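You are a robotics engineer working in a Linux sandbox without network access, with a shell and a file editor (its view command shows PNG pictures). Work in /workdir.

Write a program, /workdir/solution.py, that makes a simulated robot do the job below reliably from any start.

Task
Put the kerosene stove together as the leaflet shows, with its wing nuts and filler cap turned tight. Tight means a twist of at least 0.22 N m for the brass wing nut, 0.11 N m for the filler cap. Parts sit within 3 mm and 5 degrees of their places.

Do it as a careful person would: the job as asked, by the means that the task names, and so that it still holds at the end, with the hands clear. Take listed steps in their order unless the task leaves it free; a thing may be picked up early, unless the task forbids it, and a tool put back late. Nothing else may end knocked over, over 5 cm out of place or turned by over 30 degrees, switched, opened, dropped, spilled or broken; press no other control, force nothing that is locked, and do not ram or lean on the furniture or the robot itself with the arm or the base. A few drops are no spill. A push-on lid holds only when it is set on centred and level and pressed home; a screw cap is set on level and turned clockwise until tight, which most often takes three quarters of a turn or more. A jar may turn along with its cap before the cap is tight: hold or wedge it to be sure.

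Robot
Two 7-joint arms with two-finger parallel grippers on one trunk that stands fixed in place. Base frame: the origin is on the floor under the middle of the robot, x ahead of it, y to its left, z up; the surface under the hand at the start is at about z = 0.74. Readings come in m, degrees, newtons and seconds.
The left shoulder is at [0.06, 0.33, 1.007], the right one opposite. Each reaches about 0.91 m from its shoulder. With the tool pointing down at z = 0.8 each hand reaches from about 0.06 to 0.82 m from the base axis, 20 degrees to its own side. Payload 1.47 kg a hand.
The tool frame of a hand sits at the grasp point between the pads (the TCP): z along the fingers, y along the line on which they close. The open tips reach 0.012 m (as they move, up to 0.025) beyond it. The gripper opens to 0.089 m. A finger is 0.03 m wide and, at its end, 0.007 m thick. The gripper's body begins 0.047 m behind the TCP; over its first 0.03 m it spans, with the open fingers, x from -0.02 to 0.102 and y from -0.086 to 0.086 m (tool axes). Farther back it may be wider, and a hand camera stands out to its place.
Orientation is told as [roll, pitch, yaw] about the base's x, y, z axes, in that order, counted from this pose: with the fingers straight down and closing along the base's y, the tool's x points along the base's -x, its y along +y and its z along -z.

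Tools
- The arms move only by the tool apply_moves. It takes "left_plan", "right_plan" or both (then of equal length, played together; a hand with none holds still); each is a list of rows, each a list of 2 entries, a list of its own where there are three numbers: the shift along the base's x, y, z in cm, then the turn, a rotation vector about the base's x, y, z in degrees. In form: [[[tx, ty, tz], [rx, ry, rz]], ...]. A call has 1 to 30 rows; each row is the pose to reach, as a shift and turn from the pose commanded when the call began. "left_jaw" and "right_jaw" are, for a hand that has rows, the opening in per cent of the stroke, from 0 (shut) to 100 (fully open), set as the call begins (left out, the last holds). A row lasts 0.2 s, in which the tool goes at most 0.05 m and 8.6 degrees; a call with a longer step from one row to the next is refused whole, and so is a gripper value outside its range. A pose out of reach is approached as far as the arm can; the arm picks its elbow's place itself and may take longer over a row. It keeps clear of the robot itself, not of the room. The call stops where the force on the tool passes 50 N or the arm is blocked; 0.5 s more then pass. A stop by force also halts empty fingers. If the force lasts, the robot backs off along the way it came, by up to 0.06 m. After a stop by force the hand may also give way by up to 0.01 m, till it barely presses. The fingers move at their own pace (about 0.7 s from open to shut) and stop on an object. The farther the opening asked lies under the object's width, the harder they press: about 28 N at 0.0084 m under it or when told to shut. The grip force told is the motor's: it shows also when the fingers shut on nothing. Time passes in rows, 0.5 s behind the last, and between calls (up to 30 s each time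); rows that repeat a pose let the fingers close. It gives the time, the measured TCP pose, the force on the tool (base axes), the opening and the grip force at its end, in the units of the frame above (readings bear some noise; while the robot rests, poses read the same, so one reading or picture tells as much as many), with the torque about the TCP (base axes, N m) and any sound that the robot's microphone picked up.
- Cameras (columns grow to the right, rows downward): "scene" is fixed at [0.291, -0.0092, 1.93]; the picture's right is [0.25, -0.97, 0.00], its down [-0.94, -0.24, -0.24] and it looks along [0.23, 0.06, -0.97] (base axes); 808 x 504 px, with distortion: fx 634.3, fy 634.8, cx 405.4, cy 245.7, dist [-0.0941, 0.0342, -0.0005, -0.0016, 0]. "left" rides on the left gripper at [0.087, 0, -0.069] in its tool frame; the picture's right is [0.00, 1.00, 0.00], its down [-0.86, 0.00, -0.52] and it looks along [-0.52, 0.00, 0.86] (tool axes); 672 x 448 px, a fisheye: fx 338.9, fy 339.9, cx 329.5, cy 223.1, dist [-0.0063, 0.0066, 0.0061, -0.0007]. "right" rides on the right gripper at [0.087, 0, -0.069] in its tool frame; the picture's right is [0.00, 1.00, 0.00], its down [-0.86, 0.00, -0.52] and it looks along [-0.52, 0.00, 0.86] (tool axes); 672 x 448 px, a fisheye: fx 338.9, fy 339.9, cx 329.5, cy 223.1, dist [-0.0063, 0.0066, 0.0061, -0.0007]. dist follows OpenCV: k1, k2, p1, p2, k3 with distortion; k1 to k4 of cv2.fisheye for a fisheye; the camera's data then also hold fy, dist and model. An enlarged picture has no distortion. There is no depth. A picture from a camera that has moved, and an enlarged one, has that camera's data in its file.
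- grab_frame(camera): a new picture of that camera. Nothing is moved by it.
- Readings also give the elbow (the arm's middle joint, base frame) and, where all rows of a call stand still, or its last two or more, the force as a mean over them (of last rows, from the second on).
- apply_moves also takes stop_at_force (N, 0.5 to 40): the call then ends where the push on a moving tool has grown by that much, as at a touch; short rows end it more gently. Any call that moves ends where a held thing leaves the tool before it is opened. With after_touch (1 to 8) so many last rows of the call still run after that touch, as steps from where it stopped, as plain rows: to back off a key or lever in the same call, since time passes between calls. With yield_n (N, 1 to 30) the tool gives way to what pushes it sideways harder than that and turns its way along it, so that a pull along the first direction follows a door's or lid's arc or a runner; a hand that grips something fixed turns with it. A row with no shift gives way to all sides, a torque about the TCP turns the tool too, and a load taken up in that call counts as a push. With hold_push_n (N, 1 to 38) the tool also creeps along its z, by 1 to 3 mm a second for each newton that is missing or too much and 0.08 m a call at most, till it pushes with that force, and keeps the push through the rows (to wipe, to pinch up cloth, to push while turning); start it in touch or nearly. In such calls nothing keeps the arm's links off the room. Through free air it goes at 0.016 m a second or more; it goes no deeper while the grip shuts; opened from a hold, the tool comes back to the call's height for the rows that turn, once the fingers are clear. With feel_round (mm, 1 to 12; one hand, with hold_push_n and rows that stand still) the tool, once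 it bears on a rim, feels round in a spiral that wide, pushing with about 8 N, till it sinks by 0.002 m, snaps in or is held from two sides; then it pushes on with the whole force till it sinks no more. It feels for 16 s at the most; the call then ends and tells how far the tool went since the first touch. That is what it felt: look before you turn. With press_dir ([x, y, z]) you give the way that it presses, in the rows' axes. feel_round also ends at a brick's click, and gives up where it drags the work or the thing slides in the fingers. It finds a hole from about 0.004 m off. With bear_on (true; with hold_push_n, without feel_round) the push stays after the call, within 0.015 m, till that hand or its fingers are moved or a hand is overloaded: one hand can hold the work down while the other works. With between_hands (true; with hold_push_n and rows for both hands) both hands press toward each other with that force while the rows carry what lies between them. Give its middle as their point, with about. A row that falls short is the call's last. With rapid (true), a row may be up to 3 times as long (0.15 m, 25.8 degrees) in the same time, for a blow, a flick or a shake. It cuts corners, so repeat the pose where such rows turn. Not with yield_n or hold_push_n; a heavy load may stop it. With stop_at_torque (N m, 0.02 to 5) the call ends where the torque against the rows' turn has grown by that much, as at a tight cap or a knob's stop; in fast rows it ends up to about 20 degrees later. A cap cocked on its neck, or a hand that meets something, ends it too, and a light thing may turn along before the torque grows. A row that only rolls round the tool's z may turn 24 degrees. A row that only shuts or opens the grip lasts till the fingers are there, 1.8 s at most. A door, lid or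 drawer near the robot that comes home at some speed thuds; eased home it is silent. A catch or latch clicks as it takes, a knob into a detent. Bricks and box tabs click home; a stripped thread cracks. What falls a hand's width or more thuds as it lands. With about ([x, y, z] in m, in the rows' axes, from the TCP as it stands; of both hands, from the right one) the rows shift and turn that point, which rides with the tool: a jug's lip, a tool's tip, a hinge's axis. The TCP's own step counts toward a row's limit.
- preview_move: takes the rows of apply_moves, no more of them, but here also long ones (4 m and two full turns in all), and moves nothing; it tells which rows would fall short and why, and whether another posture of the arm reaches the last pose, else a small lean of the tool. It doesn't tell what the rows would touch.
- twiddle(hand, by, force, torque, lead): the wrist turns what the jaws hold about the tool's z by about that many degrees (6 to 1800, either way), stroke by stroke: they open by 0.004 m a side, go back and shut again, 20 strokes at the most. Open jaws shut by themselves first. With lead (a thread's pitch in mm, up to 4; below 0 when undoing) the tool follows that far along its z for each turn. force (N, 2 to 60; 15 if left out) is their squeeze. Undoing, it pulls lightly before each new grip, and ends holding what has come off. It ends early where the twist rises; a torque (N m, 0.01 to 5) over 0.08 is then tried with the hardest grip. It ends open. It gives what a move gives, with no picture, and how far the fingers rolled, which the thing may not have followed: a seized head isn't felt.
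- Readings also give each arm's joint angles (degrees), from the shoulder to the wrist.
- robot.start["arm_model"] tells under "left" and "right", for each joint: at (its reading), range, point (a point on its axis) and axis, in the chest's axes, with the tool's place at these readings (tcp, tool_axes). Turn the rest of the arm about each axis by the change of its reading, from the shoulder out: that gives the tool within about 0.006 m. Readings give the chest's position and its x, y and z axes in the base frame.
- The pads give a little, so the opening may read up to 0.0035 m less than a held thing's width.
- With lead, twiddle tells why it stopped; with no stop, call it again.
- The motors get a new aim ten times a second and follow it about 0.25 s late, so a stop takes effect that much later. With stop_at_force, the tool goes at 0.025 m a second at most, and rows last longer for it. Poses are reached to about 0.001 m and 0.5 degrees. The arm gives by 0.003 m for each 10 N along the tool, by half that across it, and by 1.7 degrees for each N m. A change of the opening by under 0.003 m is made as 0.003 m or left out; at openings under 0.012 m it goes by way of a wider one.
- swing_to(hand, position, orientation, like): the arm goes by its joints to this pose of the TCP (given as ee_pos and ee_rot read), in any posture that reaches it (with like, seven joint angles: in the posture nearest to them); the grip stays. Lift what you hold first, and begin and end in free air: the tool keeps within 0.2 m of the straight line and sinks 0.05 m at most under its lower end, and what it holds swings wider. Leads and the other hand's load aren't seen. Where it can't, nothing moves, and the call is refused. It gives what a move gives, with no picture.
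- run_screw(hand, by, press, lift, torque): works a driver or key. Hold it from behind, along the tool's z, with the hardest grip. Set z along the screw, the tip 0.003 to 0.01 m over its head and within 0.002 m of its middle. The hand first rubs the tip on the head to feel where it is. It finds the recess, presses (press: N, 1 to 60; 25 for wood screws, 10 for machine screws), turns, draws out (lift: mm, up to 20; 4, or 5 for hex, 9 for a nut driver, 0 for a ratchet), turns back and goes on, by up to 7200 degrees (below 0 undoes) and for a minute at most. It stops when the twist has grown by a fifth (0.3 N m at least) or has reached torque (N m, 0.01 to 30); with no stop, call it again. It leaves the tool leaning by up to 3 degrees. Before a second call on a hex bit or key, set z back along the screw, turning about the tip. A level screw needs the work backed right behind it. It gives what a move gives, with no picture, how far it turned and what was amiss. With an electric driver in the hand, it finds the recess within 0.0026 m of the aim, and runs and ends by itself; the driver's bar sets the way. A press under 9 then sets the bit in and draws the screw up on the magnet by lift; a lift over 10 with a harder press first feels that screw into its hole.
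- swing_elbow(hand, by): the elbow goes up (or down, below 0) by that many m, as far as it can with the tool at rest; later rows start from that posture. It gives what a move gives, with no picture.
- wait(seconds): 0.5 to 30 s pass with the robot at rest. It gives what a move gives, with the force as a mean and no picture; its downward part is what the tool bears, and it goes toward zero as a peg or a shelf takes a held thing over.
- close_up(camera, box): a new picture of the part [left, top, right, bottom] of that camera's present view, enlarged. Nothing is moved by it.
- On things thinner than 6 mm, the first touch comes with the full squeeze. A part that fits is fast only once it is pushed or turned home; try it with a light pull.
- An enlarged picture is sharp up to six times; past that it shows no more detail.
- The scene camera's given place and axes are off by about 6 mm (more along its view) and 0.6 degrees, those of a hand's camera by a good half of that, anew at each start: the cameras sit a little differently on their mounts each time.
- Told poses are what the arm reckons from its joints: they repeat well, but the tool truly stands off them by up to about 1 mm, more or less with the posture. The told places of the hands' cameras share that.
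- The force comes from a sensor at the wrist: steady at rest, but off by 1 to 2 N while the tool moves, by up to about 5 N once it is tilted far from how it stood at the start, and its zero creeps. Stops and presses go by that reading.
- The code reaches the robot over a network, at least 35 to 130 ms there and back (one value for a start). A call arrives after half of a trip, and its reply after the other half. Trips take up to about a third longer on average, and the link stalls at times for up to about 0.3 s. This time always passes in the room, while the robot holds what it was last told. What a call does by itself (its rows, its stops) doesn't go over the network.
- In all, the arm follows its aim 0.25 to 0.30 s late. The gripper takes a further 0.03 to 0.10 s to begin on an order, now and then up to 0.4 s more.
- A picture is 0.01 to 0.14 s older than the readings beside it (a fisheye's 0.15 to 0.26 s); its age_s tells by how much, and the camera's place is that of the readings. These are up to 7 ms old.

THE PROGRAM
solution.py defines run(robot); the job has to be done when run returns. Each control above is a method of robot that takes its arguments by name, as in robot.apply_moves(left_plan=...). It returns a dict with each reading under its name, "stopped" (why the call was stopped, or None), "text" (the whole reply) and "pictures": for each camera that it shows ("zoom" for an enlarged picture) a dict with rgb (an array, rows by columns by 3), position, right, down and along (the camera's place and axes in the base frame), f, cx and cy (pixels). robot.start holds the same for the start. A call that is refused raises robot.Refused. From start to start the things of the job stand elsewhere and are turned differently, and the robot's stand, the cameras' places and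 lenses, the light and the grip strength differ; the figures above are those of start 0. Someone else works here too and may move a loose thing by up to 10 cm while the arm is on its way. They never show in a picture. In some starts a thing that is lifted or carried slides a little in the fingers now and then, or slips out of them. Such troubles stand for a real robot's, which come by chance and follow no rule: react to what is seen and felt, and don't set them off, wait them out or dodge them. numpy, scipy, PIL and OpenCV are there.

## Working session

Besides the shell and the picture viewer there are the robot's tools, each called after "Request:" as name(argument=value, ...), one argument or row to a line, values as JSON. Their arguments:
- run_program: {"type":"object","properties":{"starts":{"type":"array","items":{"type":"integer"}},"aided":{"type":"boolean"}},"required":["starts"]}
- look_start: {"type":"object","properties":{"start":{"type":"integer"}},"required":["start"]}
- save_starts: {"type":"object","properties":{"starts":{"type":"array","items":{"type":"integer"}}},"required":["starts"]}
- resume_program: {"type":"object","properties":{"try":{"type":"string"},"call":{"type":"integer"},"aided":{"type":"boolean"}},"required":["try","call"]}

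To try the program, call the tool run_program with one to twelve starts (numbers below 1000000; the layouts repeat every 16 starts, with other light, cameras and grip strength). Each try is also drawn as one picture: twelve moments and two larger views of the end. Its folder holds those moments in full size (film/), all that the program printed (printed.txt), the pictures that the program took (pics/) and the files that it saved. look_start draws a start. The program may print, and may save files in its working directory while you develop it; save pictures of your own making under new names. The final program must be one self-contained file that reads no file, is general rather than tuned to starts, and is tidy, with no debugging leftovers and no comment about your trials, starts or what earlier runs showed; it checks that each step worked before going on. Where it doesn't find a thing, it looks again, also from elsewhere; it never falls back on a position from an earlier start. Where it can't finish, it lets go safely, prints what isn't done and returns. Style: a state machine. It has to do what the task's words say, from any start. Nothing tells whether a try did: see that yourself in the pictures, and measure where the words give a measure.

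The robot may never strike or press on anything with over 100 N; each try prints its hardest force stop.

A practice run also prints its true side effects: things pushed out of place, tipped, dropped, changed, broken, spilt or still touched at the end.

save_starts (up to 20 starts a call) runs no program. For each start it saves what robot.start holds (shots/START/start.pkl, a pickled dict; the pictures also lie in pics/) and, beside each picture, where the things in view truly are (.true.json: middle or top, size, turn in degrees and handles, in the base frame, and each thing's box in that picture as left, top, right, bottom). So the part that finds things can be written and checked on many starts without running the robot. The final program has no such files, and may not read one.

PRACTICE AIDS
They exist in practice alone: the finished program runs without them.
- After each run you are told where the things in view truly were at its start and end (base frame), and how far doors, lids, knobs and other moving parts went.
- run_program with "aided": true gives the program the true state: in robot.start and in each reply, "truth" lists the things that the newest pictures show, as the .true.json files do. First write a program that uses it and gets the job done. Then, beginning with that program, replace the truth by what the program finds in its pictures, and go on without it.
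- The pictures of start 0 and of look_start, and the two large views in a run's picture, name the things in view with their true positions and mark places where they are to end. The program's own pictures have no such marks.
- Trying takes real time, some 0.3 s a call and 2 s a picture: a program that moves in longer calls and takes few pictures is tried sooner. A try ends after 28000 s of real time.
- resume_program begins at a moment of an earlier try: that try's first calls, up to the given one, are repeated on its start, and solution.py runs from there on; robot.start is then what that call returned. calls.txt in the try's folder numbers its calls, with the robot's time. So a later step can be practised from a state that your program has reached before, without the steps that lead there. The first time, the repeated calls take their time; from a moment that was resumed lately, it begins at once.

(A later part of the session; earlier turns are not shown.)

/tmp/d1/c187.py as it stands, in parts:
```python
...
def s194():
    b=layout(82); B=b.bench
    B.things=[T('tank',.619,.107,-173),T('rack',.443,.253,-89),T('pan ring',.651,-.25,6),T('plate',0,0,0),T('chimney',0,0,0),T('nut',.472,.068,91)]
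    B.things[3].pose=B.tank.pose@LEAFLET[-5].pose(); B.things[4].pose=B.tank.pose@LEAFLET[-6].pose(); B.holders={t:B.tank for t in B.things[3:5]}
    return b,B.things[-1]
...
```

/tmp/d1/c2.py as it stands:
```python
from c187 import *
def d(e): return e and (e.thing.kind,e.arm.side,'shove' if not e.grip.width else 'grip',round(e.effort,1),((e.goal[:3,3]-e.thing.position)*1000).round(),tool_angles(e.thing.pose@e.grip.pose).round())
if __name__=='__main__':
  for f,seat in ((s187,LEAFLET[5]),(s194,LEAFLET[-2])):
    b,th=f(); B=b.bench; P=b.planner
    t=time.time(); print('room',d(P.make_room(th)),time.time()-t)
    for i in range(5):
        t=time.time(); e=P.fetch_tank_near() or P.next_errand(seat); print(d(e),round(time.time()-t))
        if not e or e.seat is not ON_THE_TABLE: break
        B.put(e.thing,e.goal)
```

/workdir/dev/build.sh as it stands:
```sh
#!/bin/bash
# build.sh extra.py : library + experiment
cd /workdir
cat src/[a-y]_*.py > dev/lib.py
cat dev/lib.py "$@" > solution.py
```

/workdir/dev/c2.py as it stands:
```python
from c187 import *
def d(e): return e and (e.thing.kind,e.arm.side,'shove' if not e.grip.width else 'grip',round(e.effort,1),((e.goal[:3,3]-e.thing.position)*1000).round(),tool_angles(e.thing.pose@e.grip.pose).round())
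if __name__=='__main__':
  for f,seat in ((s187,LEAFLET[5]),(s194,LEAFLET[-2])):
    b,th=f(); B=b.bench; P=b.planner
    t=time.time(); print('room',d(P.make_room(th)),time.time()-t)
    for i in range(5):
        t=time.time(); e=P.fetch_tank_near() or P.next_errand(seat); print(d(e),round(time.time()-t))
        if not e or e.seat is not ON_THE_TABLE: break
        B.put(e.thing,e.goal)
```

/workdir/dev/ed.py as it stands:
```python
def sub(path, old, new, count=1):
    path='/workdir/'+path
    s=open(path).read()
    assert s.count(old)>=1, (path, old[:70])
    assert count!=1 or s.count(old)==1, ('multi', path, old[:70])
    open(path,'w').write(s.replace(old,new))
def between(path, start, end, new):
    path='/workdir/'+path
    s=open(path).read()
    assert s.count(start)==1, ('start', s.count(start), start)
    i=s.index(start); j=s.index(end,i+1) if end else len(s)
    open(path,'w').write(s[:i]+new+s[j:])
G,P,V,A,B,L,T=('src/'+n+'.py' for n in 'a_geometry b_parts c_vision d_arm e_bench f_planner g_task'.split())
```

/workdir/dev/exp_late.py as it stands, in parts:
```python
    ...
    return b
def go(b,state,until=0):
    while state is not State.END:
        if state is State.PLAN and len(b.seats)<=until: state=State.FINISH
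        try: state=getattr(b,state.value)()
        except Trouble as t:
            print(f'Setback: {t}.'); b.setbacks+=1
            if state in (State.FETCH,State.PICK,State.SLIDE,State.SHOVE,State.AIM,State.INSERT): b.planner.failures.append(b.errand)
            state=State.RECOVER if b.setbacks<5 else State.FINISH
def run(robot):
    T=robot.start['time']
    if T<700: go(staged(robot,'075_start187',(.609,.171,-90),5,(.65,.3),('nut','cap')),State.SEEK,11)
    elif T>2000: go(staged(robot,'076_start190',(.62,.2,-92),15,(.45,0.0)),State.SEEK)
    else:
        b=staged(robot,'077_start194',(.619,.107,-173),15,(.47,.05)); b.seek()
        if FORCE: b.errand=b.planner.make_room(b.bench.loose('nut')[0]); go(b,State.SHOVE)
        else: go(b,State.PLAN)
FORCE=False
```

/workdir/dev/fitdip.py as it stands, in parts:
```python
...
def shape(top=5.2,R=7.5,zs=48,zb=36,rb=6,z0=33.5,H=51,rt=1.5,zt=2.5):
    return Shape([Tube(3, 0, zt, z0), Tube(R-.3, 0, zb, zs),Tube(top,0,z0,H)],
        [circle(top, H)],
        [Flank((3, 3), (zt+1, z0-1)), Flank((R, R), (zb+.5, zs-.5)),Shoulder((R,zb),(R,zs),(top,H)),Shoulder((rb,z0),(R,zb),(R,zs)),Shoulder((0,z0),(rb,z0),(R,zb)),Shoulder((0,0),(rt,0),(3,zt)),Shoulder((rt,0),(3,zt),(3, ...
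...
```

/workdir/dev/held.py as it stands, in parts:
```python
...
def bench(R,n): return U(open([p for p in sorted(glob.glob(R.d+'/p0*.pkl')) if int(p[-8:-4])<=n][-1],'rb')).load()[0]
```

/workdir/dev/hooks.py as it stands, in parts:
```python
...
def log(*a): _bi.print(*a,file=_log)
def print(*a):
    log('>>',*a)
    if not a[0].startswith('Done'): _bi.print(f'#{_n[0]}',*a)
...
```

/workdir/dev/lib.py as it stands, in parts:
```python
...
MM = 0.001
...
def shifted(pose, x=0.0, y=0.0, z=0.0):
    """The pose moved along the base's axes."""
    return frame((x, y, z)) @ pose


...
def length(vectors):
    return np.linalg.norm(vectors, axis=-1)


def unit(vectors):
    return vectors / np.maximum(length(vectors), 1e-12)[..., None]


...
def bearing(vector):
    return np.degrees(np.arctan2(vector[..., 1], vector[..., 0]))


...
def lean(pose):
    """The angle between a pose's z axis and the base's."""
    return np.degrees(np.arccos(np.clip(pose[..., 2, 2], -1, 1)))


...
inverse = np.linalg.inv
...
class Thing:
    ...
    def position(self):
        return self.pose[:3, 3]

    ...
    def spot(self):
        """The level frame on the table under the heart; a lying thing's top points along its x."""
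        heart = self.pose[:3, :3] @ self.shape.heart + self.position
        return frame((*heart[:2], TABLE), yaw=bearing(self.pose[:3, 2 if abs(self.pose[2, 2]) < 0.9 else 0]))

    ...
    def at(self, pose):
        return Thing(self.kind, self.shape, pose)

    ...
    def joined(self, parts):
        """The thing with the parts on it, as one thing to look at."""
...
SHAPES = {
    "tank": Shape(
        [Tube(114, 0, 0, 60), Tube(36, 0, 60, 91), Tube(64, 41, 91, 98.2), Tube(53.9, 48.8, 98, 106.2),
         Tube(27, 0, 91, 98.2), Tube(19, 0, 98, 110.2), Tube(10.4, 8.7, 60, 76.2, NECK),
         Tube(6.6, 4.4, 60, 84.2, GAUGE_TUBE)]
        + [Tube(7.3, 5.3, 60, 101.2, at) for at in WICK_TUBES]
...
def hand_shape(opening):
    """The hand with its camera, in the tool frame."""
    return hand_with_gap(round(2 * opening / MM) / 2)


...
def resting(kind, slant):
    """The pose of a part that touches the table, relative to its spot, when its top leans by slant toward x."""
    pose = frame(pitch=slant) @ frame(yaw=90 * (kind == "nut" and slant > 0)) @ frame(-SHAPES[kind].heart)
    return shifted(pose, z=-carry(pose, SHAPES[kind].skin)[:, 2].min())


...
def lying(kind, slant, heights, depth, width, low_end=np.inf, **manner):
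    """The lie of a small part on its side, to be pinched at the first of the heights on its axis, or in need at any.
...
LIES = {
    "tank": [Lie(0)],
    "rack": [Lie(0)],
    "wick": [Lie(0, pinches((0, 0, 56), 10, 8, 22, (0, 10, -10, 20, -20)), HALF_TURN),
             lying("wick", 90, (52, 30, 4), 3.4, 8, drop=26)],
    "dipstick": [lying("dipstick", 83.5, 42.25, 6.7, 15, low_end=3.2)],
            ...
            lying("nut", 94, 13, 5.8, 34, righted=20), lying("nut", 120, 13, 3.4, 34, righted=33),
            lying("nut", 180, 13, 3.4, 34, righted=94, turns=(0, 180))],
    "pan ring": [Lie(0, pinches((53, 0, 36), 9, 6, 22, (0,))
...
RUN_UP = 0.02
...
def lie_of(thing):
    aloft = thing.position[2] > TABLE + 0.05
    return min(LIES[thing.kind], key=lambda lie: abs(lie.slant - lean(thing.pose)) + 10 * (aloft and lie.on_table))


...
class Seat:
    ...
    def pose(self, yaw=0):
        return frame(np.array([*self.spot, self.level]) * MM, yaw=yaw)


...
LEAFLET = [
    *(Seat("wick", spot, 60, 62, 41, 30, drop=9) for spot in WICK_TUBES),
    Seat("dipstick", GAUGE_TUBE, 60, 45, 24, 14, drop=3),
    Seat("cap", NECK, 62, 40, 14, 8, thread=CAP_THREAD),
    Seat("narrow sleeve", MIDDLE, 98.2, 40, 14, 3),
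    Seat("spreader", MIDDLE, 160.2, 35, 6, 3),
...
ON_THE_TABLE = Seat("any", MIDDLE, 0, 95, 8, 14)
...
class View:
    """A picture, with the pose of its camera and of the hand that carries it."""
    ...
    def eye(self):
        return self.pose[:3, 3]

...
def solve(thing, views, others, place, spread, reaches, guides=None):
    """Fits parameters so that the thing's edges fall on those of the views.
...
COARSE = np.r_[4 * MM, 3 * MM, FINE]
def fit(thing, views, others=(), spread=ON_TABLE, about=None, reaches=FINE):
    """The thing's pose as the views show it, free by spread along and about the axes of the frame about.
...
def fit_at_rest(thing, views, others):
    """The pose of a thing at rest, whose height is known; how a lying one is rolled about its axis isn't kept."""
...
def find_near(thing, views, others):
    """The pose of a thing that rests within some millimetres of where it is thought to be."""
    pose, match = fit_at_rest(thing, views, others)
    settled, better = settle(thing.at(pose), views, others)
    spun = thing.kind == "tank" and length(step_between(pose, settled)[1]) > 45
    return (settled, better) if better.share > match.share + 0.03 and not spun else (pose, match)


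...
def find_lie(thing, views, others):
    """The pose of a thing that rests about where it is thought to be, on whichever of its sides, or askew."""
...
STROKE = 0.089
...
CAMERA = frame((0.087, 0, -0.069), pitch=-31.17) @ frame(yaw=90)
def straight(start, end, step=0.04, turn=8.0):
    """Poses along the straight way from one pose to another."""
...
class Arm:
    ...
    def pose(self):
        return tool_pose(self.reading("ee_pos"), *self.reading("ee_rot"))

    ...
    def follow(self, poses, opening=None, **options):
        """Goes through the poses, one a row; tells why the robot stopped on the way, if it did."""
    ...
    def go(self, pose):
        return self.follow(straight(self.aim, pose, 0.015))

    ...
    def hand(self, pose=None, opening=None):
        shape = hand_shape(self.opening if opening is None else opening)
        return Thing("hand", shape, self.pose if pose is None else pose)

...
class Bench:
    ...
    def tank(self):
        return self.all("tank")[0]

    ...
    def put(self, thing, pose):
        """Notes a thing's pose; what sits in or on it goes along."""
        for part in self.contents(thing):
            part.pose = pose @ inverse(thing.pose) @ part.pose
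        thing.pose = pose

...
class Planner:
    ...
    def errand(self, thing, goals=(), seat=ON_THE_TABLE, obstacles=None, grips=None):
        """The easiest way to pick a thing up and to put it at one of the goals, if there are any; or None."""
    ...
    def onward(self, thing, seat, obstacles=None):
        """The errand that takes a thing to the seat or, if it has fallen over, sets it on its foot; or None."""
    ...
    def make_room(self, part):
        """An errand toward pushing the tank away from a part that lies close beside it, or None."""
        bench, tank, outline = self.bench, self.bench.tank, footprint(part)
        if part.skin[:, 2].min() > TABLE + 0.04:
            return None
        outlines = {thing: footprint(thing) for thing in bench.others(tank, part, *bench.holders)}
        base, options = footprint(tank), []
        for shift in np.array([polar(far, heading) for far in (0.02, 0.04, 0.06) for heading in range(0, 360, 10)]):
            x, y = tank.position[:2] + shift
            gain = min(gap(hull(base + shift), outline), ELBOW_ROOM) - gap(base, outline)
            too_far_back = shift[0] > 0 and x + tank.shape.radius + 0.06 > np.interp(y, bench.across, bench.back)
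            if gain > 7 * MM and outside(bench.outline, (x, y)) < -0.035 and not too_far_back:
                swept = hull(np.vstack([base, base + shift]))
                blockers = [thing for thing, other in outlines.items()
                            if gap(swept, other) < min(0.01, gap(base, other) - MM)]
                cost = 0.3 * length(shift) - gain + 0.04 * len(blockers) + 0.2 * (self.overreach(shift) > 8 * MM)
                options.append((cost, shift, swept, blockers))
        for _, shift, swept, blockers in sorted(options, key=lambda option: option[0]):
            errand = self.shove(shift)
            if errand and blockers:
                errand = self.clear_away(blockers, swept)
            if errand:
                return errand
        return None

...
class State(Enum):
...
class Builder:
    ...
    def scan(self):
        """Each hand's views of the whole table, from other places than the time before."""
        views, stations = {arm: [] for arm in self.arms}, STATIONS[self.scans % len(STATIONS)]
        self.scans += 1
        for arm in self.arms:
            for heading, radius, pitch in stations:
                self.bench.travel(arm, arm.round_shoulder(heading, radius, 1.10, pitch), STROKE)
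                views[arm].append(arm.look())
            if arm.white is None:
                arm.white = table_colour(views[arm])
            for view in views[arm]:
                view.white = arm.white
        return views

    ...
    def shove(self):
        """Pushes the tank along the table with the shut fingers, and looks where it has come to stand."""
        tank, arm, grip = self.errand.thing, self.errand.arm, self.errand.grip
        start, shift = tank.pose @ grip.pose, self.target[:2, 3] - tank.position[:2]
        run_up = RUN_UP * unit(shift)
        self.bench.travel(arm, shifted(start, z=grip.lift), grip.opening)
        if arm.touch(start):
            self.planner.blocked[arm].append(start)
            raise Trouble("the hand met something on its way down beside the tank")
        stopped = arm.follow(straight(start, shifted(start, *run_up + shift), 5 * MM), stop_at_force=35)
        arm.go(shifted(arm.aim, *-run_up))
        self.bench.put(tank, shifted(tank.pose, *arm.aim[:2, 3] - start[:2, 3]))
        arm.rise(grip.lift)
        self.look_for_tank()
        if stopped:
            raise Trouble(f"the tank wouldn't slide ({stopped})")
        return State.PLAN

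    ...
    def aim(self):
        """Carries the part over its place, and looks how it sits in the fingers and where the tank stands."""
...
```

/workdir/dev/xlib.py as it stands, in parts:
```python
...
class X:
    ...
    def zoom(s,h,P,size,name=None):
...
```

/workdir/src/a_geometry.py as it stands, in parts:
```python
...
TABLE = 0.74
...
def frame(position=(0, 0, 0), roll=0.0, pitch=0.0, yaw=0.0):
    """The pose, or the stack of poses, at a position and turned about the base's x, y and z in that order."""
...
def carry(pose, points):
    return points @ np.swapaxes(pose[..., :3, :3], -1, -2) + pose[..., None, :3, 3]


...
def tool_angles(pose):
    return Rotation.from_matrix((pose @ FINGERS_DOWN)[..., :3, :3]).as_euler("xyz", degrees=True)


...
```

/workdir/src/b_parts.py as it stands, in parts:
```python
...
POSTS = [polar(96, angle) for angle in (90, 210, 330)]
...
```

View /workdir/v/c190.png

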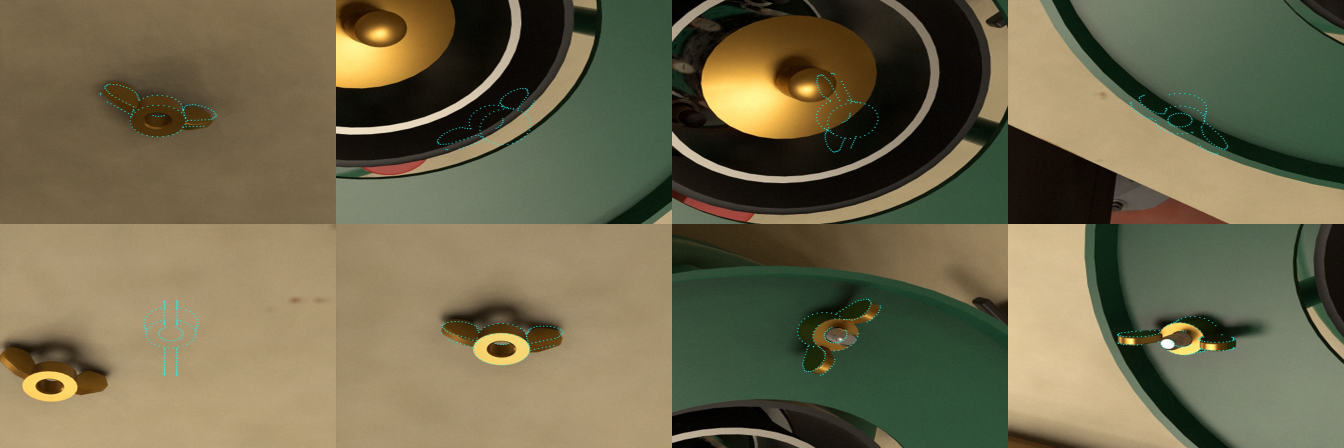

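```bash
cd /workdir; grep "look_for_tank" runs/079_start190/log.txt | head -4; sed -n 332,341p src/a_geometry.py; ls runs/079_start190/pics | grep png | head -12 | tr '\n' ' '; cd dev; python3 - <<'E'
from ed import *
sub('src/b_parts.py','lying("nut", 180, 13, 3.4, 34, righted=94, turns=(0, 180))','lying("nut", 180, 13, 3.4, 34, righted=135, turns=(0, 180))')
sub('src/f_planner.py','for far in (0.02, 0.04, 0.06)','for far in (0.03, 0.045, 0.06)')
sub('src/g_task.py','''        run_up = RUN_UP * unit(shift)
        self.bench.travel''','''        self.bench.travel''')
sub('src/g_task.py','''        stopped = arm.follow(straight(start, shifted(start, *run_up + shift), 5 * MM), stop_at_force=35)
        arm.go(shifted(arm.aim, *-run_up))
        self.bench.put(tank, shifted(tank.pose, *arm.aim[:2, 3] - start[:2, 3]))
''','''        push = straight(start, shifted(start, *RUN_UP * unit(shift) + shift), 5 * MM)
        stopped = arm.follow([*push, *push[[-1] * 4], *push[::-1], start], stop_at_force=35)
        arm.go(start)
        self.bench.put(tank, self.target)
''')
E
./build.sh; cat > u190.py <<'E'
from c2 import *
import lib,glob,re
class U(pickle.Unpickler):
    def persistent_load(s,p): return getattr(lib,p[1]) if p[0]=='c' else SHAPES[p[1]] if p[0]=='s' else (LEAFLET+[ON_THE_TABLE])[p[1]] if p[0]=='l' else None
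def load(r): return U(open(f'/workdir/runs/{r}.pkl','rb')).load()[0]
def view(f,arm):
    p=json.load(open(f[:-4]+'.json')); p['rgb']=cv2.imread(f)[...,::-1].copy()
    v=View(p,None,arm.mount,arm.white); v.hand=arm.hand(v.told@inverse(CAMERA),STROKE); return v
def spot_of(vs,z):
    A=np.zeros((3,3)); c=np.zeros(3)
    for v in vs:
        d=v.pose[:3,:3]@unit(np.r_[(v.size/2-v.centre)/v.focal,1]); M=np.eye(3)-np.outer(d,d); A+=M; c+=M@v.eye
    return np.linalg.solve(A,c)
z79=sorted(glob.glob('/workdir/runs/079_start190/pics/*zoom.png'),key=lambda f:int(re.findall(r'/(\d+)_',f)[-1]))
cases=[('076_start190',['/workdir/runs/071_start190/pics/%d_zoom.png'%n for n in ns]) for ns in ((1147,1149),(961,963),(996,998),(1090,1092))]+[('076_start190',z79[0:2]),('076_start190',z79[10:12]),('077_start194',['/workdir/runs/071_start194/pics/%d_zoom.png'%n for n in (682,684)])]
for r,fs in cases:
    b=load(r+'/surveyed'); p=spot_of([view(f,b.arms[0]) for f in fs],0); arm=min(b.arms,key=lambda a:length(a.shoulder-p)); vs=[view(f,arm) for f in fs]
    th=T('nut',p[0],p[1],0); th.pose,m=find_lie(th,vs,[])
    alt=[(l.slant,round(x.share,2),x.count) for l in LIES['nut'] for x in [find_near(th.at(th.spot@resting('nut',l.slant)),vs,[])[1]] if l.slant in(0,180)]
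    print(p,round(lean(th.pose)),[round(fit_at_rest(th,[v],[])[1].share,2) for v in vs],alt,flush=True)
E
(timeout 200 python3 drop.py 10 16 62 63 > /tmp/d2.txt 2>&1 &); timeout 200 python3 u190.py | sed 's/np.float64//g'; cat /tmp/d2.txt
```

```text
  fit look_for_tank tank M(0.29,465) d0.1,2.3,0.0 r0.0,0.0,-0.2 s0.1
  search_stove look_for_tank tank M(0.24,344) d-33.5,18.3,0.0 r0.0,-0.0,10.3 s-0.0
  fit look_for_tank tank M(0.32,443) d-1.5,1.9,-0.0 r0.0,0.0,-0.2 s-0.0
  search_stove look_for_tank tank M(0.17,227) d28.8,34.9,0.0 r0.0,0.0,-5.3 s-0.1
def hidden(points, eyes, blockers):
    """Whether one of the blockers stands between each point and its eye."""
    points, eyes = np.broadcast_arrays(points, eyes)
    rays, reach, blocked = unit(eyes - points), length(eyes - points), np.zeros(len(points), bool)
    for blocker in blockers:
        along = np.clip(dot(blocker.middle - points, rays), 0, reach)
        near = ~blocked & (length(points + along[:, None] * rays - blocker.middle) < 1.2 * blocker.shape.reach)
        if near.any():
            blocked[near] = blocker.hides(points[near], rays[near], reach[near])
    return blocked
1175_left.png 1177_left.png 1180_left.png 1182_left.png 1184_left.png 1186_left.png 1188_left.png 1190_zoom.png 1194_zoom.png 1197_zoom.png 1201_zoom.png 1203_zoom.png [0.431 0.035 0.752] 180 [0.34, 0.47] [(0, 0.44, 163), (180, 0.54, 163)]
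[0.432 0.035 0.752] 180 [0.37, 0.48] [(0, 0.38, 142), (180, 0.58, 173)]
[0.429 0.037 0.752] 180 [0.46, 0.46] [(0, 0.26, 80), (180, 0.72, 189)]
[0.429 0.036 0.752] 180 [0.49, 0.48] [(0, 0.25, 76), (180, 0.71, 185)]
[0.43  0.038 0.753] 180 [0.5, 0.5] [(0, 0.27, 81), (180, 0.52, 137)]
[0.429 0.033 0.748] 180 [0.47, 0.53] [(0, 0.28, 84), (180, 0.62, 163)]
[0.471 0.069 0.75 ] 0 [0.89, 0.9] [(0, 0.84, 262), (180, 0.35, 89)]
10 FAIL nut 180 a344 g7 over-64 tank!:r3 7s
```

```bash
cd /workdir; pkill -f drop.py; grep -A12 "^def fit_at_rest" src/c_vision.py; grep -A12 "^def settle" src/c_vision.py; grep -A8 "def spot" src/a_geometry.py; grep -A3 "def standing" src/a_geometry.py; grep -A14 "def hides" src/a_geometry.py; cd dev; cat > u2.py <<'E'
from c2 import *
b,th=s194(); B=b.bench; P=b.planner
th.pose=T('nut',.43,-.05,20,180).pose; print(lie_of(th).slant, d(P.errand(th)), d(P.onward(th,LEAFLET[-2])))
goal=th.spot@frame((0,0,2*MM))@resting('nut',135); print(carry(goal,th.shape.skin)[:,2].min()-TABLE)
for g in lie_of(th).grips[:18:2]:
    p,q=th.pose@g.pose,goal@g.pose
    print(tool_angles(p).round(),tool_angles(q).round(),[round((carry(x,hand_shape(o).skin)[:,2].min()-TABLE)*1000,1) for x,o in ((p,g.opening),(q,g.release))],ON_THE_TABLE.rest)
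E
timeout 100 python3 u2.py | sed 's/np.float64//g'
```

```text
def fit_at_rest(thing, views, others):
    """The pose of a thing at rest, whose height is known; how a lying one is rolled about its axis isn't kept."""
    if thing.standing or perched(thing):
        return fit(thing, views, others, reaches=COARSE)
    spread = (5 * MM, 5 * MM, 0.2 * MM, 8 if thing.shape.period else 0.01, 1.5, 10)
    pose, match = fit(thing, views, others, spread, thing.spot, COARSE)
    return thing.at(pose).spot @ resting(thing.kind, lie_of(thing).slant), match


def find_near(thing, views, others):
    """The pose of a thing that rests within some millimetres of where it is thought to be."""
    pose, match = fit_at_rest(thing, views, others)
    settled, better = settle(thing.at(pose), views, others)
def settle(thing, views, others):
    """The pose of a thing at rest whose place is roughly known, and whose turn is not unless it is the rack."""
    shape = thing.shape
    if thing.standing:
        half = 5 if thing.kind == "rack" else (shape.period or 0) / 2
    else:
        half = 90 if shape.reach > 0.04 else 180
    if thing.standing and LOOKS[thing.kind][0].edges:
        thing = best_place(thing, views, others, steps=4)
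        thing = best_place(thing, views, others, span(-half, half, 1.5), about=thing.pose)
    else:
        grain = np.clip(shape.reach / 15, 1.3 * MM, 3.5 * MM)
        thing = best_place(thing, views, others, span(-half, half, math.degrees(grain / shape.reach)), 4, grain)
    def spot(self):
        """The level frame on the table under the heart; a lying thing's top points along its x."""
        heart = self.pose[:3, :3] @ self.shape.heart + self.position
        return frame((*heart[:2], TABLE), yaw=bearing(self.pose[:3, 2 if abs(self.pose[2, 2]) < 0.9 else 0]))

    @property
    def top(self):
        return self.pose[:3, 2] * self.shape.bounds[1][2] + self.position

    def standing(self):
        return lean(self.pose) < 45

    @property
    def hides(self, points, rays, reach):
        """Whether the rays that leave the points meet the tube within their reach."""
        flat, way = points[:, :2] - self.at, rays[:, :2]
        square = np.maximum(dot(way, way), 1e-12)
        nearest = -dot(flat, way) / square
        miss = dot(flat, flat) - nearest ** 2 * square
        outer = np.sqrt(np.maximum((self.outer - 0.3 * MM) ** 2 - miss, 0) / square)
        inner = np.sqrt(np.maximum((self.inner + 0.3 * MM) ** 2 - miss, 0) / square) * (self.inner > 0)
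        rise = np.where(np.abs(rays[:, 2]) < 1e-9, 1e-9, rays[:, 2])
        levels = (np.array([[self.low + 0.2 * MM], [self.high - 0.2 * MM]]) - points[:, 2]) / rise
        first, last = np.maximum(levels.min(0), MM), np.minimum(levels.max(0), reach)
        return ((np.minimum(last, nearest - inner) > np.maximum(first, nearest - outer))
                | (np.minimum(last, nearest + outer) > np.maximum(first, nearest + inner)))

    def skin(self, step):
--
    def hides(self, points, rays, reach):
        start, way = self.local(points), rays @ self.pose[:3, :3]
        way = np.where(np.abs(way) < 1e-9, 1e-9, way)
        walls = np.stack([(sign * (self.half - 0.3 * MM) - start) / way for sign in (-1, 1)])
        return np.minimum(walls.max(0).min(1), reach) > np.maximum(walls.min(0).max(1), MM)

    def skin(self, step):
        grid = np.array(list(itertools.product(*(span(-half, half, step) for half in self.half))))
        return carry(self.pose, grid[(np.abs(grid) > self.half - 1e-9).any(1)])


def circle(radius, z, at=(0, 0)):
    """An edge, as sample points with their tangents."""
    angles = np.linspace(0, 2 * np.pi, int(24 + 1.1 * radius), endpoint=False)
    cos, sin = np.cos(angles), np.sin(angles)
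--
    def hides(self, points, rays, reach):
        inward = inverse(self.pose)
        points, rays = carry(inward, points), rays @ inward[:3, :3].T
        return np.any([solid.hides(points, rays, reach) for solid in self.shape.solids], 0)

    def joined(self, parts):
        """The thing with the parts on it, as one thing to look at."""
        parts = [part.at(inverse(self.pose) @ part.pose) for part in parts]
        shape = copy.copy(self.shape)
        shape.solids = shape.solids + parts
        shape.edges = np.vstack([shape.edges] + [
            np.hstack([part.edges, part.shape.edges[:, 3:] @ part.pose[:3, :3].T]) for part in parts])
        return Thing(self.kind, shape, self.pose)

Traceback (most recent call last):
  File "/workdir/dev/u2.py", line 3, in <module>
    th.pose=T('nut',.43,-.05,20,180).pose; print(lie_of(th).slant, d(P.errand(th)), d(P.onward(th,LEAFLET[-2])))
                                                                   ~^^^^^^^^^^^^^^
  File "/workdir/dev/c2.py", line 2, in d
    def d(e): return e and (e.thing.kind,e.arm.side,'shove' if not e.grip.width else 'grip',round(e.effort,1),((e.goal[:3,3]-e.thing.position)*1000).round(),tool_angles(e.thing.pose@e.grip.pose).round())
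                                                                                                                ~~~~~~^^^^^^
TypeError: 'NoneType' object is not subscriptable
```

```bash
cd /workdir/dev; python3 - <<'E'
from ed import *
sub('src/a_geometry.py','''        """The level frame on the table under the heart; a lying thing's top points along its x."""
        heart = self.pose[:3, :3] @ self.shape.heart + self.position
        return frame((*heart[:2], TABLE), yaw=bearing(self.pose[:3, 2 if abs(self.pose[2, 2]) < 0.9 else 0]))
''','''        """The level frame on the table under the heart; a lying thing's top or an upturned one's y is along its x."""
        heart, upright = self.pose[:3, :3] @ self.shape.heart + self.position, self.pose[2, 2]
        axis = 0 if upright > 0.9 else 1 if upright < -0.9 else 2
        return frame((*heart[:2], TABLE), yaw=bearing(self.pose[:3, axis]))
''')
sub('src/b_parts.py','''    pose = frame(pitch=slant) @ frame(yaw=90 * (kind == "nut" and slant > 0)) @ frame(-SHAPES[kind].heart)
''','''    rolled = slant == 180 or (kind == "nut" and slant > 0)
    pose = frame(pitch=slant) @ frame(yaw=90 * rolled) @ frame(-SHAPES[kind].heart)
''')
E
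./build.sh; sed -i 's/d(P.errand(th)), //' u2.py; (timeout 100 python3 u2.py > /tmp/u2.txt 2>&1 &) ; timeout 200 python3 u190.py | sed 's/np.float64//g'; sed 's/np.float64//g' /tmp/u2.txt; python3 -c "
from lib import *
for k,ls in LIES.items():
  for l in ls:
    t=Thing(k,SHAPES[k],frame((.4,.1,TABLE),yaw=33)@resting(k,l.slant)); e=np.abs(t.spot@resting(k,l.slant)-t.pose).max()
    if e>1e-6: print('not kept',k,l.slant,e)"
```

```text
[0.431 0.035 0.752] 180 [0.89, 0.94] [(0, 0.43, 160), (180, 0.59, 179)]
[0.432 0.035 0.752] 180 [0.9, 0.95] [(0, 0.38, 140), (180, 0.6, 178)]
[0.429 0.037 0.752] 180 [0.79, 0.86] [(0, 0.29, 88), (180, 0.71, 185)]
[0.429 0.036 0.752] 180 [0.8, 0.87] [(0, 0.26, 79), (180, 0.71, 185)]
[0.43  0.038 0.753] 180 [0.82, 0.77] [(0, 0.27, 79), (180, 0.54, 141)]
[0.429 0.033 0.748] 180 [0.92, 0.77] [(0, 0.36, 109), (180, 0.62, 165)]
[0.471 0.069 0.75 ] 0 [0.89, 0.9] [(0, 0.84, 262), (180, 0.37, 93)]
<sys>:0: UserWarning: Gimbal lock detected. Setting third angle to zero since it is not possible to uniquely determine all angles.
180 ('nut', 'left', 'grip', (11.6), array([-6., -2., -2.]), array([   0.,   15., -160.]))
0.0020000000000000018
[-0. 35. 20.] [  0. -10.  20.] [(1.7), (0.0)] 0.0
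[-0. 45. 20.] [-0. -0. 20.] [(1.6), (4.4)] 0.0
[ 0. 25. 20.] [ -0. -20.  20.] [(1.8), (-3.9)] 0.0
[-0. 55. 20.] [ 0. 10. 20.] [(1.4), (3.5)] 0.0
[ 0. -0. 20.] [ -0. -45.  20.] [(2.0), (-14.5)] 0.0
[ 0. 15. 20.] [  0. -30.  20.] [(1.9), (-6.6)] 0.0
[ -0. -15.  20.] [ -0. -60.  20.] [(1.9), (-41.4)] 0.0
[  0. -30.  20.] [  0. -75.  20.] [(1.8), (-69.1)] 0.0
[  0. -45.  20.] [ 20. -90.   0.] [(-6.9), (-93.4)] 0.0
```

```bash
cd /workdir/dev; python3 - <<'E'
from ed import *
sub('src/b_parts.py','righted=135, turns=(0, 180))','righted=135)')
E
./build.sh; (timeout 150 python3 drop.py 6 16 62 63 24 > /tmp/d2.txt 2>&1 &); python3 - <<'E'
import warnings; warnings.simplefilter('ignore')
exec(open('u190.py').read().split('z79=')[0])
b=load('076_start190/surveyed'); B=b.bench; t=B.tank; v=view('/workdir/runs/079_start190/pics/1175_left.png',b.arms[0])
parts=[Thing(s.kind,SHAPES[s.kind],t.pose@s.pose()) for s in LEAFLET[:13]]; whole=t.joined(parts); out=[]
for yaw in range(-130,-50,4):
    p=frame((.5734,.2984,t.position[2]),yaw=yaw)@frame(-np.r_[POSTS[1],0]*MM)
    q,m=fit(whole.at(p),[v],[],reaches=COARSE); out.append((round(m.share,2),q[:2,3].round(4).tolist(),round(bearing(q[:3,0]),1)))
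print(sorted(out)[-3:])
E
sleep 45; cat /tmp/d2.txt
```

```text
[(0.35, [0.6109, 0.2105], np.float64(-97.2)), (0.47, [0.6204, 0.2142], np.float64(-92.7)), (0.55, [0.6171, 0.2128], np.float64(-93.8))]
6 ok nut 180 a194 g12 over2 tank!:l0 nut:l10 nut:r6 nut:r11 nut:l1 15s
16 ok nut 180 a204 g15 over-51 nut:l14 nut:l6 nut:l11 nut:l2 13s
62 ok nut 180 a219 g26 over-1 nut:l15 nut:r6 nut:r10 nut:l1 10s
```

```bash
cd /workdir/dev; python3 - <<'E'
s=open('exp_late.py').read()
s=s.replace("(.62,.2,-92)","(.6175,.213,-93.6)").replace("FORCE=False","FORCE=True")
s=s.replace("        if state is State.PLAN and len(b.seats)<=until: state=State.FINISH","        if state in(State.PLAN,State.SEEK) and (len(b.seats)<=until or _time.time()-_t1>560): state=State.FINISH")
s=s.replace("def go(b,state,until=0):\n","def go(b,state,until=0):\n    _t1=_time.time()\n")
s=s.replace("FORCE=True","    robot.grab_frame(camera='scene')\nFORCE=True")
open('exp_late.py','w').write(s)
E
./build.sh dev/hooks.py dev/exp_late.py; cat /tmp/d2.txt | tail -2
```

```text
16 ok nut 180 a204 g15 over-51 nut:l14 nut:l6 nut:l11 nut:l2 13s
62 ok nut 180 a219 g26 over-1 nut:l15 nut:r6 nut:r10 nut:l1 10s
```

Request:
resume_program(
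  try="071_start190",
  call=1105,
)

```text
start 190: the program ran to its end; ended at 2795 s after 94 calls; force stops 0; side effects: none; picture: runs/080_start190/film.png
truly, at the start (base frame, m): stove tank middle [0.653, 0.205, 0.845], turned -92.0 degrees; stove wick middle [0.411, 0.544, 0.778], turned -93.0 degrees; stove wick middle [0.41, 0.512, 0.778], turned -93.0 degrees; stove wick middle [0.408, 0.48, 0.778], turned -93.0 degrees; stove wick middle [0.406, 0.448, 0.778], turned -93.0 degrees; stove wick middle [0.405, 0.416, 0.778], turned -93.0 degrees; stove wick middle [0.403, 0.384, 0.778], turned -93.0 degrees; fuel dipstick middle [0.387, 0.653, 0.746], turned -76.0 degrees; narrow flame sleeve middle [0.557, -0.304, 0.774], turned -111.0 degrees; flame spreader middle [0.669, -0.262, 0.754], turned 165.0 degrees; wide flame sleeve middle [0.48, -0.134, 0.779], turned 87.0 degrees; stove chimney middle [0.434, 0.031, 0.782], turned -94.0 degrees; stove top plate middle [0.606, 0.599, 0.746], turned 174.0 degrees; pan ring middle [0.651, -0.027, 0.76], turned -93.0 degrees; brass wing nut middle [0.697, 0.364, 0.749], turned 173.0 degrees; brass wing nut middle [0.451, 0.18, 0.749], turned 140.0 degrees
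truly, at the end (base frame, m): stove tank middle [0.616, 0.213, 0.845], turned -93.0 degrees; fuel dipstick middle [0.658, 0.128, 0.825], turned 164.0 degrees; flame spreader middle [0.616, 0.213, 0.912], turned -63.0 degrees; wide flame sleeve middle [0.616, 0.214, 0.877], turned 84.0 degrees; stove chimney middle [0.617, 0.213, 0.88], turned 22.0 degrees; stove top plate middle [0.617, 0.212, 0.936], turned -94.0 degrees; pan ring middle [0.651, -0.027, 0.76], turned -93.0 degrees; brass wing nut middle [0.416, -0.013, 0.749], turned -146.0 degrees; brass wing nut middle [0.712, 0.207, 0.942], turned -20.0 degrees; brass wing nut middle [0.573, 0.299, 0.942], turned -82.0 degrees; filler cap middle [0.523, 0.219, 0.811], turned 37.0 degrees; wick block middle [0.383, 0.455, 0.755], turned -93.0 degrees
#71 Setback: the right hand was stopped on its way (stopped in row 4 (right hand): the held thing left the tool; the commanded pose is now the measured one).
#131 Setback: the right hand was stopped on its way (stopped in row 15 (right hand): the arm was blocked (forearm on something outside); the commanded pose is now the measured one).
#133 Setback: the right hand was stopped on its way (stopped in row 2 (right hand): the arm was blocked (forearm on something outside); the commanded pose is now the measured one).
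#135 Setback: the right hand was stopped on its way (stopped in row 2 (right hand): the arm was blocked (forearm on something outside); the commanded pose is now the measured one).
#137 Setback: the right hand was stopped on its way (stopped in row 2 (right hand): the arm was blocked (forearm on something outside); the commanded pose is now the measured one).
#138 Setback: the right hand was stopped on its way (stopped in row 3 (right hand): the arm was blocked (forearm on something outside); the commanded pose is now the measured one).
#138 Not done: nut, pan ring.
```

```bash
cd /workdir; grep -vE "fit review|search " runs/080_start190/log.txt | awk '/== plan/{f=1} f' | cut -c1-150 | awk '/^#/{n=substr($1,2)+0; if ((n>71&&n<126) && $0!~/jaw=0 /) next} /^== (fetch|pick|aim|insert|recover)/{next} {print}' | sed 's/ T[-0-9.,]* / /'; python3 - <<'E'
import cv2
im=cv2.imread('runs/080_start190/film.png'); cv2.imwrite('v/x.png',im[600:1000,:640])
E
```

```text
== plan nut real 45
  errand nut right RELAY [436.9,31.3,755.2 | 135.0,0.0,-119.5] 5.4 0,35,150 -> 0,-10,150 cpu 0
#61 t2620 l29  P356.5,434.0,1160.3 R0.2,0.2,-166.0 F-0.5,-1.2,-0.3 w88.8/0  | q -8,-29,-8,112,-4,97,-1
#62 t2621 l2  P347.8,446.0,1160.6 R0.2,0.2,-158.0 F-0.5,-1.5,-0.1 w88.8/0  | q -10,-30,-8,112,-4,97,4
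#63 t2622 rswing_to  P590.5,-329.4,1160.4 R-0.2,-0.2,179.9 F-0.4,-0.2,1.3 w88.8/0  | q 2,16,-3,65,1,100,-0
#64 t2627 r19 jaw=52.8 P429.3,36.0,864.8 R0.1,35.1,150.5 F-0.1,-0.4,1.5 w46.7/0  | q 37,18,22,117,-52,58,121
  find_near fetch nut M(0.87,113) d-2.1,0.0,0.0 r0.0,0.0,0.0 s1.3
#67 t2628 r1 force=4 P426.9,36.0,865.0 R0.0,35.0,150.5 F-0.1,-0.4,1.4 w46.7/0  | q 37,18,22,117,-52,58,121
#68 t2633 r20 force=4 P427.0,36.2,767.5 R0.1,35.0,150.5 F-0.2,-0.3,1.7 w46.7/0  | q 38,31,20,116,-63,52,133
#69 t2634 r1 jaw=0 P427.1,36.2,768.8 R0.0,35.1,150.5 F-0.8,-0.7,4.2 w33.5/28  | q 38,30,20,116,-63,52,133
#70 t2636 r7  P427.0,35.4,862.5 R0.1,35.1,150.5 F0.0,-0.4,1.3 w33.5/28  | q 35,18,24,117,-53,58,122
#71 t2637 r7  P434.5,33.2,861.6 R0.2,12.4,150.7 F-0.3,-0.4,1.5 w0.0/21 the held thing left the to SOUND heard: thud | q 22,18,28,116,
>> Setback: the right hand was stopped on its way (stopped in row 4 (right hand): the held thing left the tool; the commanded pose is now the measured
== seek nut real 71
  find_lie confirm nut M(0.63,171) d-0.2,-3.8,10.6 r-40.6,-145.0,-86.4 s1.9
  fit_at_rest confirm nut M(0.77,94) d-0.1,-0.3,0.0 r0.0,0.0,3.3 s-0.1
  fit_at_rest confirm nut M(0.80,125) d0.8,0.2,0.0 r-0.0,0.0,1.2 s0.4
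== plan nut real 107
  errand nut right RELAY [401.8,-2.0,750.5 | 120.0,0.0,60.0] 0.5 0,-0,-99 -> -0,-0,150 cpu 8
  find_near fetch nut M(0.77,128) d0.7,0.2,0.0 r0.0,0.0,2.1 s-0.4
#95 t2704 r1 jaw=0 P422.2,149.0,764.7 R0.1,0.1,-97.0 F1.3,0.6,4.1 w33.5/28  | q 36,42,20,95,-18,46,-19
  find_held look_at_load nut M(0.80,127) d-0.3,-0.1,0.1 r-1.8,0.6,0.7 s0.6
== release nut real 157
== plan nut real 158
  errand nut right RELAY [410.5,-9.7,745.8 | 33.0,0.0,-150.0] 15.1 0,55,-30 -> 0,-32,120 cpu 0
  find_near fetch nut M(0.85,104) d1.4,0.3,0.0 r0.0,-0.0,-0.4 s-1.2
#110 t2736 r1 jaw=0 P422.4,-12.5,766.4 R0.2,55.2,-30.0 F0.0,-0.3,6.6 w33.5/27  | q 27,46,-6,94,44,85,-151
  find_held look_at_load nut M(0.83,102) d0.2,0.1,0.2 r-0.2,0.3,0.0 s-1.3
== release nut real 192
== seek nut real 193
#127 t2773 r19 jaw=100 P406.9,77.0,879.2 R24.8,44.9,139.6 F0.1,-0.4,1.3 w88.8/0  | q 87,55,-39,68,-7,97,104
#129 t2776 r13 jaw=100 P399.3,-101.5,969.7 R-0.1,0.0,79.9 F0.2,-0.3,1.4 w88.8/0  | q 90,-19,-51,128,-16,65,148
  find_lie confirm nut M(0.86,260) d-0.7,0.4,-0.1 r0.0,-0.0,1.0 s-2.0
  fit_at_rest confirm nut M(0.85,130) d0.0,0.0,-0.0 r0.0,-0.0,-0.2 s-0.4
  fit_at_rest confirm nut M(0.85,128) d-0.1,-0.1,-0.0 r-0.0,0.0,0.0 s-0.9
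== plan nut real 216
  errand nut left seat 1.1 -0,-0,34 -> -0,0,56 cpu 0
#131 t2784 r16  P370.1,-391.4,1158.3 R2.1,1.5,149.3 F0.3,-0.1,1.4 w88.8/0 the arm was blocked (forea | q 84,-59,-40,108,-41,120,69
>> Setback: the right hand was stopped on its way (stopped in row 15 (right hand): the arm was blocked (forearm on something outside); the commanded p
#132 t2785 r1 jaw=100 P369.7,-390.8,1157.7 R2.2,1.5,149.3 F0.3,-0.2,1.3 w88.8/0  | q 84,-59,-40,108,-41,120,69
== plan nut real 223
  errand nut left seat 1.4 0,0,-146 -> 0,-0,-124 cpu 0
#133 t2787 r3  P364.4,-395.4,1157.9 R3.3,1.9,152.7 F0.1,-0.5,1.6 w88.8/0 the arm was blocked (forea | q 83,-59,-39,108,-42,120,65
>> Setback: the right hand was stopped on its way (stopped in row 2 (right hand): the arm was blocked (forearm on something outside); the commanded po
#134 t2788 r1 jaw=100 P364.0,-395.7,1157.9 R3.3,1.8,152.8 F0.1,-0.4,1.3 w88.8/0 the arm was blocked (forea | q 82,-59,-39,108,-41,120
== plan nut real 225
  errand nut left seat 3.2 -0,-0,34 -> -0,0,56 cpu 1
#135 t2790 r3  P358.9,-399.9,1156.7 R4.2,1.8,155.4 F0.1,-0.6,1.4 w88.8/0 the arm was blocked (forea | q 76,-56,-39,110,-39,118,59
>> Setback: the right hand was stopped on its way (stopped in row 2 (right hand): the arm was blocked (forearm on something outside); the commanded po
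#136 t2791 r1 jaw=100 P358.8,-399.8,1156.7 R4.2,1.9,155.4 F0.2,-0.3,1.4 w88.8/0  | q 77,-56,-39,110,-39,118,59
== plan nut real 228
  errand nut right seat 3.4 0,-20,-146 -> 0,-20,86 cpu 1
#137 t2794 r3  P356.3,-407.0,1156.9 R3.8,1.9,156.5 F0.2,-0.4,1.6 w88.8/0 the arm was blocked (forea | q 70,-54,-38,110,-37,115,53
>> Setback: the right hand was stopped on its way (stopped in row 2 (right hand): the arm was blocked (forearm on something outside); the commanded po
== finish nut real 231
#138 t2795 r3  P353.0,-421.4,1157.8 R2.7,1.4,157.2 F0.3,-0.2,1.4 w88.8/0 the arm was blocked (forea | q 69,-56,-39,110,-38,116,51
>> Setback: the right hand was stopped on its way (stopped in row 3 (right hand): the arm was blocked (forearm on something outside); the commanded po
>> Not done: nut, pan ring.
```

View /workdir/v/x.png

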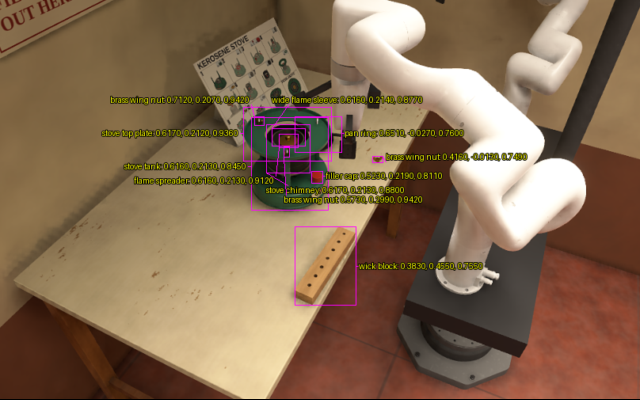

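```bash
cd /workdir; sed -n 209,218p src/d_arm.py; grep -n "REST_HEIGHT =" src/*.py; grep -n "twisted\|\.park" src/*.py | cut -c1-110; python3 - <<'E'
import glob,re,numpy as np,os
rows=[];parks=[];nr=0
for f in sorted(glob.glob('runs/0[5-8]*/log.txt')):
    if int(f[5:8])<54: continue
    nr+=1; last={}
    for l in open(f):
        m=re.match(r'#(\d+) t\d+ ([lr])(\S+) .*?P(-?[\d.]+),(-?[\d.]+),([\d.]+) .*\| q (\S+)',l)
        if not m: continue
        s=1 if m[2]=='l' else -1; qd=np.array(m[7].split(','),float); q=np.radians(qd); p=np.array([m[4],m[5],m[6]],float)
        out=s*(np.sin(q[0])*(.29*np.sin(q[1])+.05*np.cos(q[1])*np.cos(q[2]))+np.cos(q[0])*.05*np.sin(q[2]))
        pr=last.get(s)
        if pr is not None:
            if out>0.17 and pr[2]<=0.17 and qd[1]<0: rows.append((round(out,2),f[5:17],m[1],m[2]+m[3],pr[0].round().astype(int).tolist(),pr[1][[0,1,2,6]].astype(int).tolist(),p.round().astype(int).tolist(),qd[[0,1,2,6]].astype(int).tolist()))
            if abs(p[0]-347)<12 and abs(abs(p[1])-446)<14 and p[2]>1150 and 'swing' not in m[3] and np.linalg.norm(p-pr[0])>60:
                dev=-s*(pr[1][0]-np.degrees(np.arctan2(pr[0][1]-330*s,pr[0][0]-60))); parks.append((dev,out,-s*pr[1][0],s*pr[1][2]))
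        last[s]=(p,qd,out)
print(nr,len(rows)); [print(*r) for r in sorted(rows)[::-1][:12]]
P=np.array(parks)
for k,n in ((0,'dev'),(3,'q3')):
  for lo,hi in ((-200,0),(0,15),(15,25),(25,35),(35,50),(50,200)):
    o=P[(P[:,k]>=lo)&(P[:,k]<hi),1]; print(n,lo,hi,len(o),o.mean().round(2) if len(o) else '',o.max().round(2) if len(o) else '')
E
```

```text
    def swing(self, pose):
        """Goes by the joints to a pose in free air, into the posture with the elbow up."""
        reply = self.link.call("swing_to", hand=self.side, position=pose[:3, 3].tolist(),
                               orientation=tool_angles(pose).tolist(), like=self.joints(pose)[0].tolist())
        self.aim = self.pose if reply["stopped"] else pose
        if reply["stopped"]:
            raise Trouble(f"the {self.side} arm was stopped in a swing ({reply['stopped']})")

    @property
    def rest_pose(self):
src/d_arm.py:6:REST_HEIGHT = 1.16
src/d_arm.py:174:    def twisted(self):
src/d_arm.py:179:        """Whether the poses need no other posture: on a twisted shoulder the elbow can't go 
src/d_arm.py:181:        return self.twisted * np.hypot(hub[..., 1], length(hub[..., ::2]) - self.UPPER[0]) < 
src/e_bench.py:153:                self.park(other)
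src/e_bench.py:156:        awkward = arm.twisted or (now[1] > 0 and not forward and then[6] < -85)
src/e_bench.py:158:            self.park(arm)
src/e_bench.py:159:            if arm.twisted or not forward:
src/g_task.py:648:        for step in (self.take_aside, self.let_go, self.bench.park):
38 16
0.28 078_start187 69 l29 [657, 366, 891] [-28, 47, 16, -122] [538, 231, 954] [-67, -76, 84, 64]
0.24 054_start145 345 r12 [300, -370, 1003] [25, -76, -36, -11] [279, -332, 1004] [73, -62, -56, -63]
0.23 080_start190 131 r16 [399, -102, 970] [90, -19, -51, 148] [370, -391, 1158] [84, -59, -40, 69]
0.23 054_start148 48 l27 [434, 304, 940] [-21, 3, 15, -94] [290, 419, 1013] [-71, -61, 33, 59]
0.22 054_start145 332 r12 [299, -370, 1003] [19, -72, -33, -16] [280, -332, 1004] [67, -54, -54, -70]
0.2 054_start146 187 l17 [379, 340, 866] [-26, 4, 28, -5] [518, 43, 1024] [-55, -47, 87, 75]
0.2 054_start144 50 l7 [296, 452, 1013] [-51, -51, 19, 72] [258, 452, 1013] [-65, -56, 22, 107]
0.19 068_start184 58 l28 [480, 342, 940] [-13, 20, 2, -120] [334, 404, 1013] [-56, -54, 32, 55]
0.19 054_start143 49 l27 [465, 375, 940] [-4, 19, -12, -127] [316, 408, 1014] [-51, -59, 28, 52]
0.18 079_start190 69 l5 [489, 150, 1018] [-16, -32, 43, 35] [509, 176, 1019] [-45, -51, 70, 69]
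0.18 066_start165 55 l7 [291, 464, 1013] [-45, -51, 13, 56] [257, 468, 1014] [-60, -52, 17, 89]
0.18 066_start161 54 l12 [269, 462, 971] [-33, -55, -4, 17] [232, 488, 971] [-60, -52, 14, 86]
dev -200 0 229 -0.01 0.11
dev 0 15 18 0.04 0.11
dev 15 25 7 0.05 0.13
dev 25 35 21 0.12 0.17
dev 35 50 3 0.12 0.15
dev 50 200 5 0.1 0.15
q3 -200 0 120 -0.02 0.11
q3 0 15 92 0.0 0.12
q3 15 25 25 0.03 0.13
q3 25 35 18 0.08 0.17
q3 35 50 15 0.13 0.15
q3 50 200 13 0.04 0.15
```

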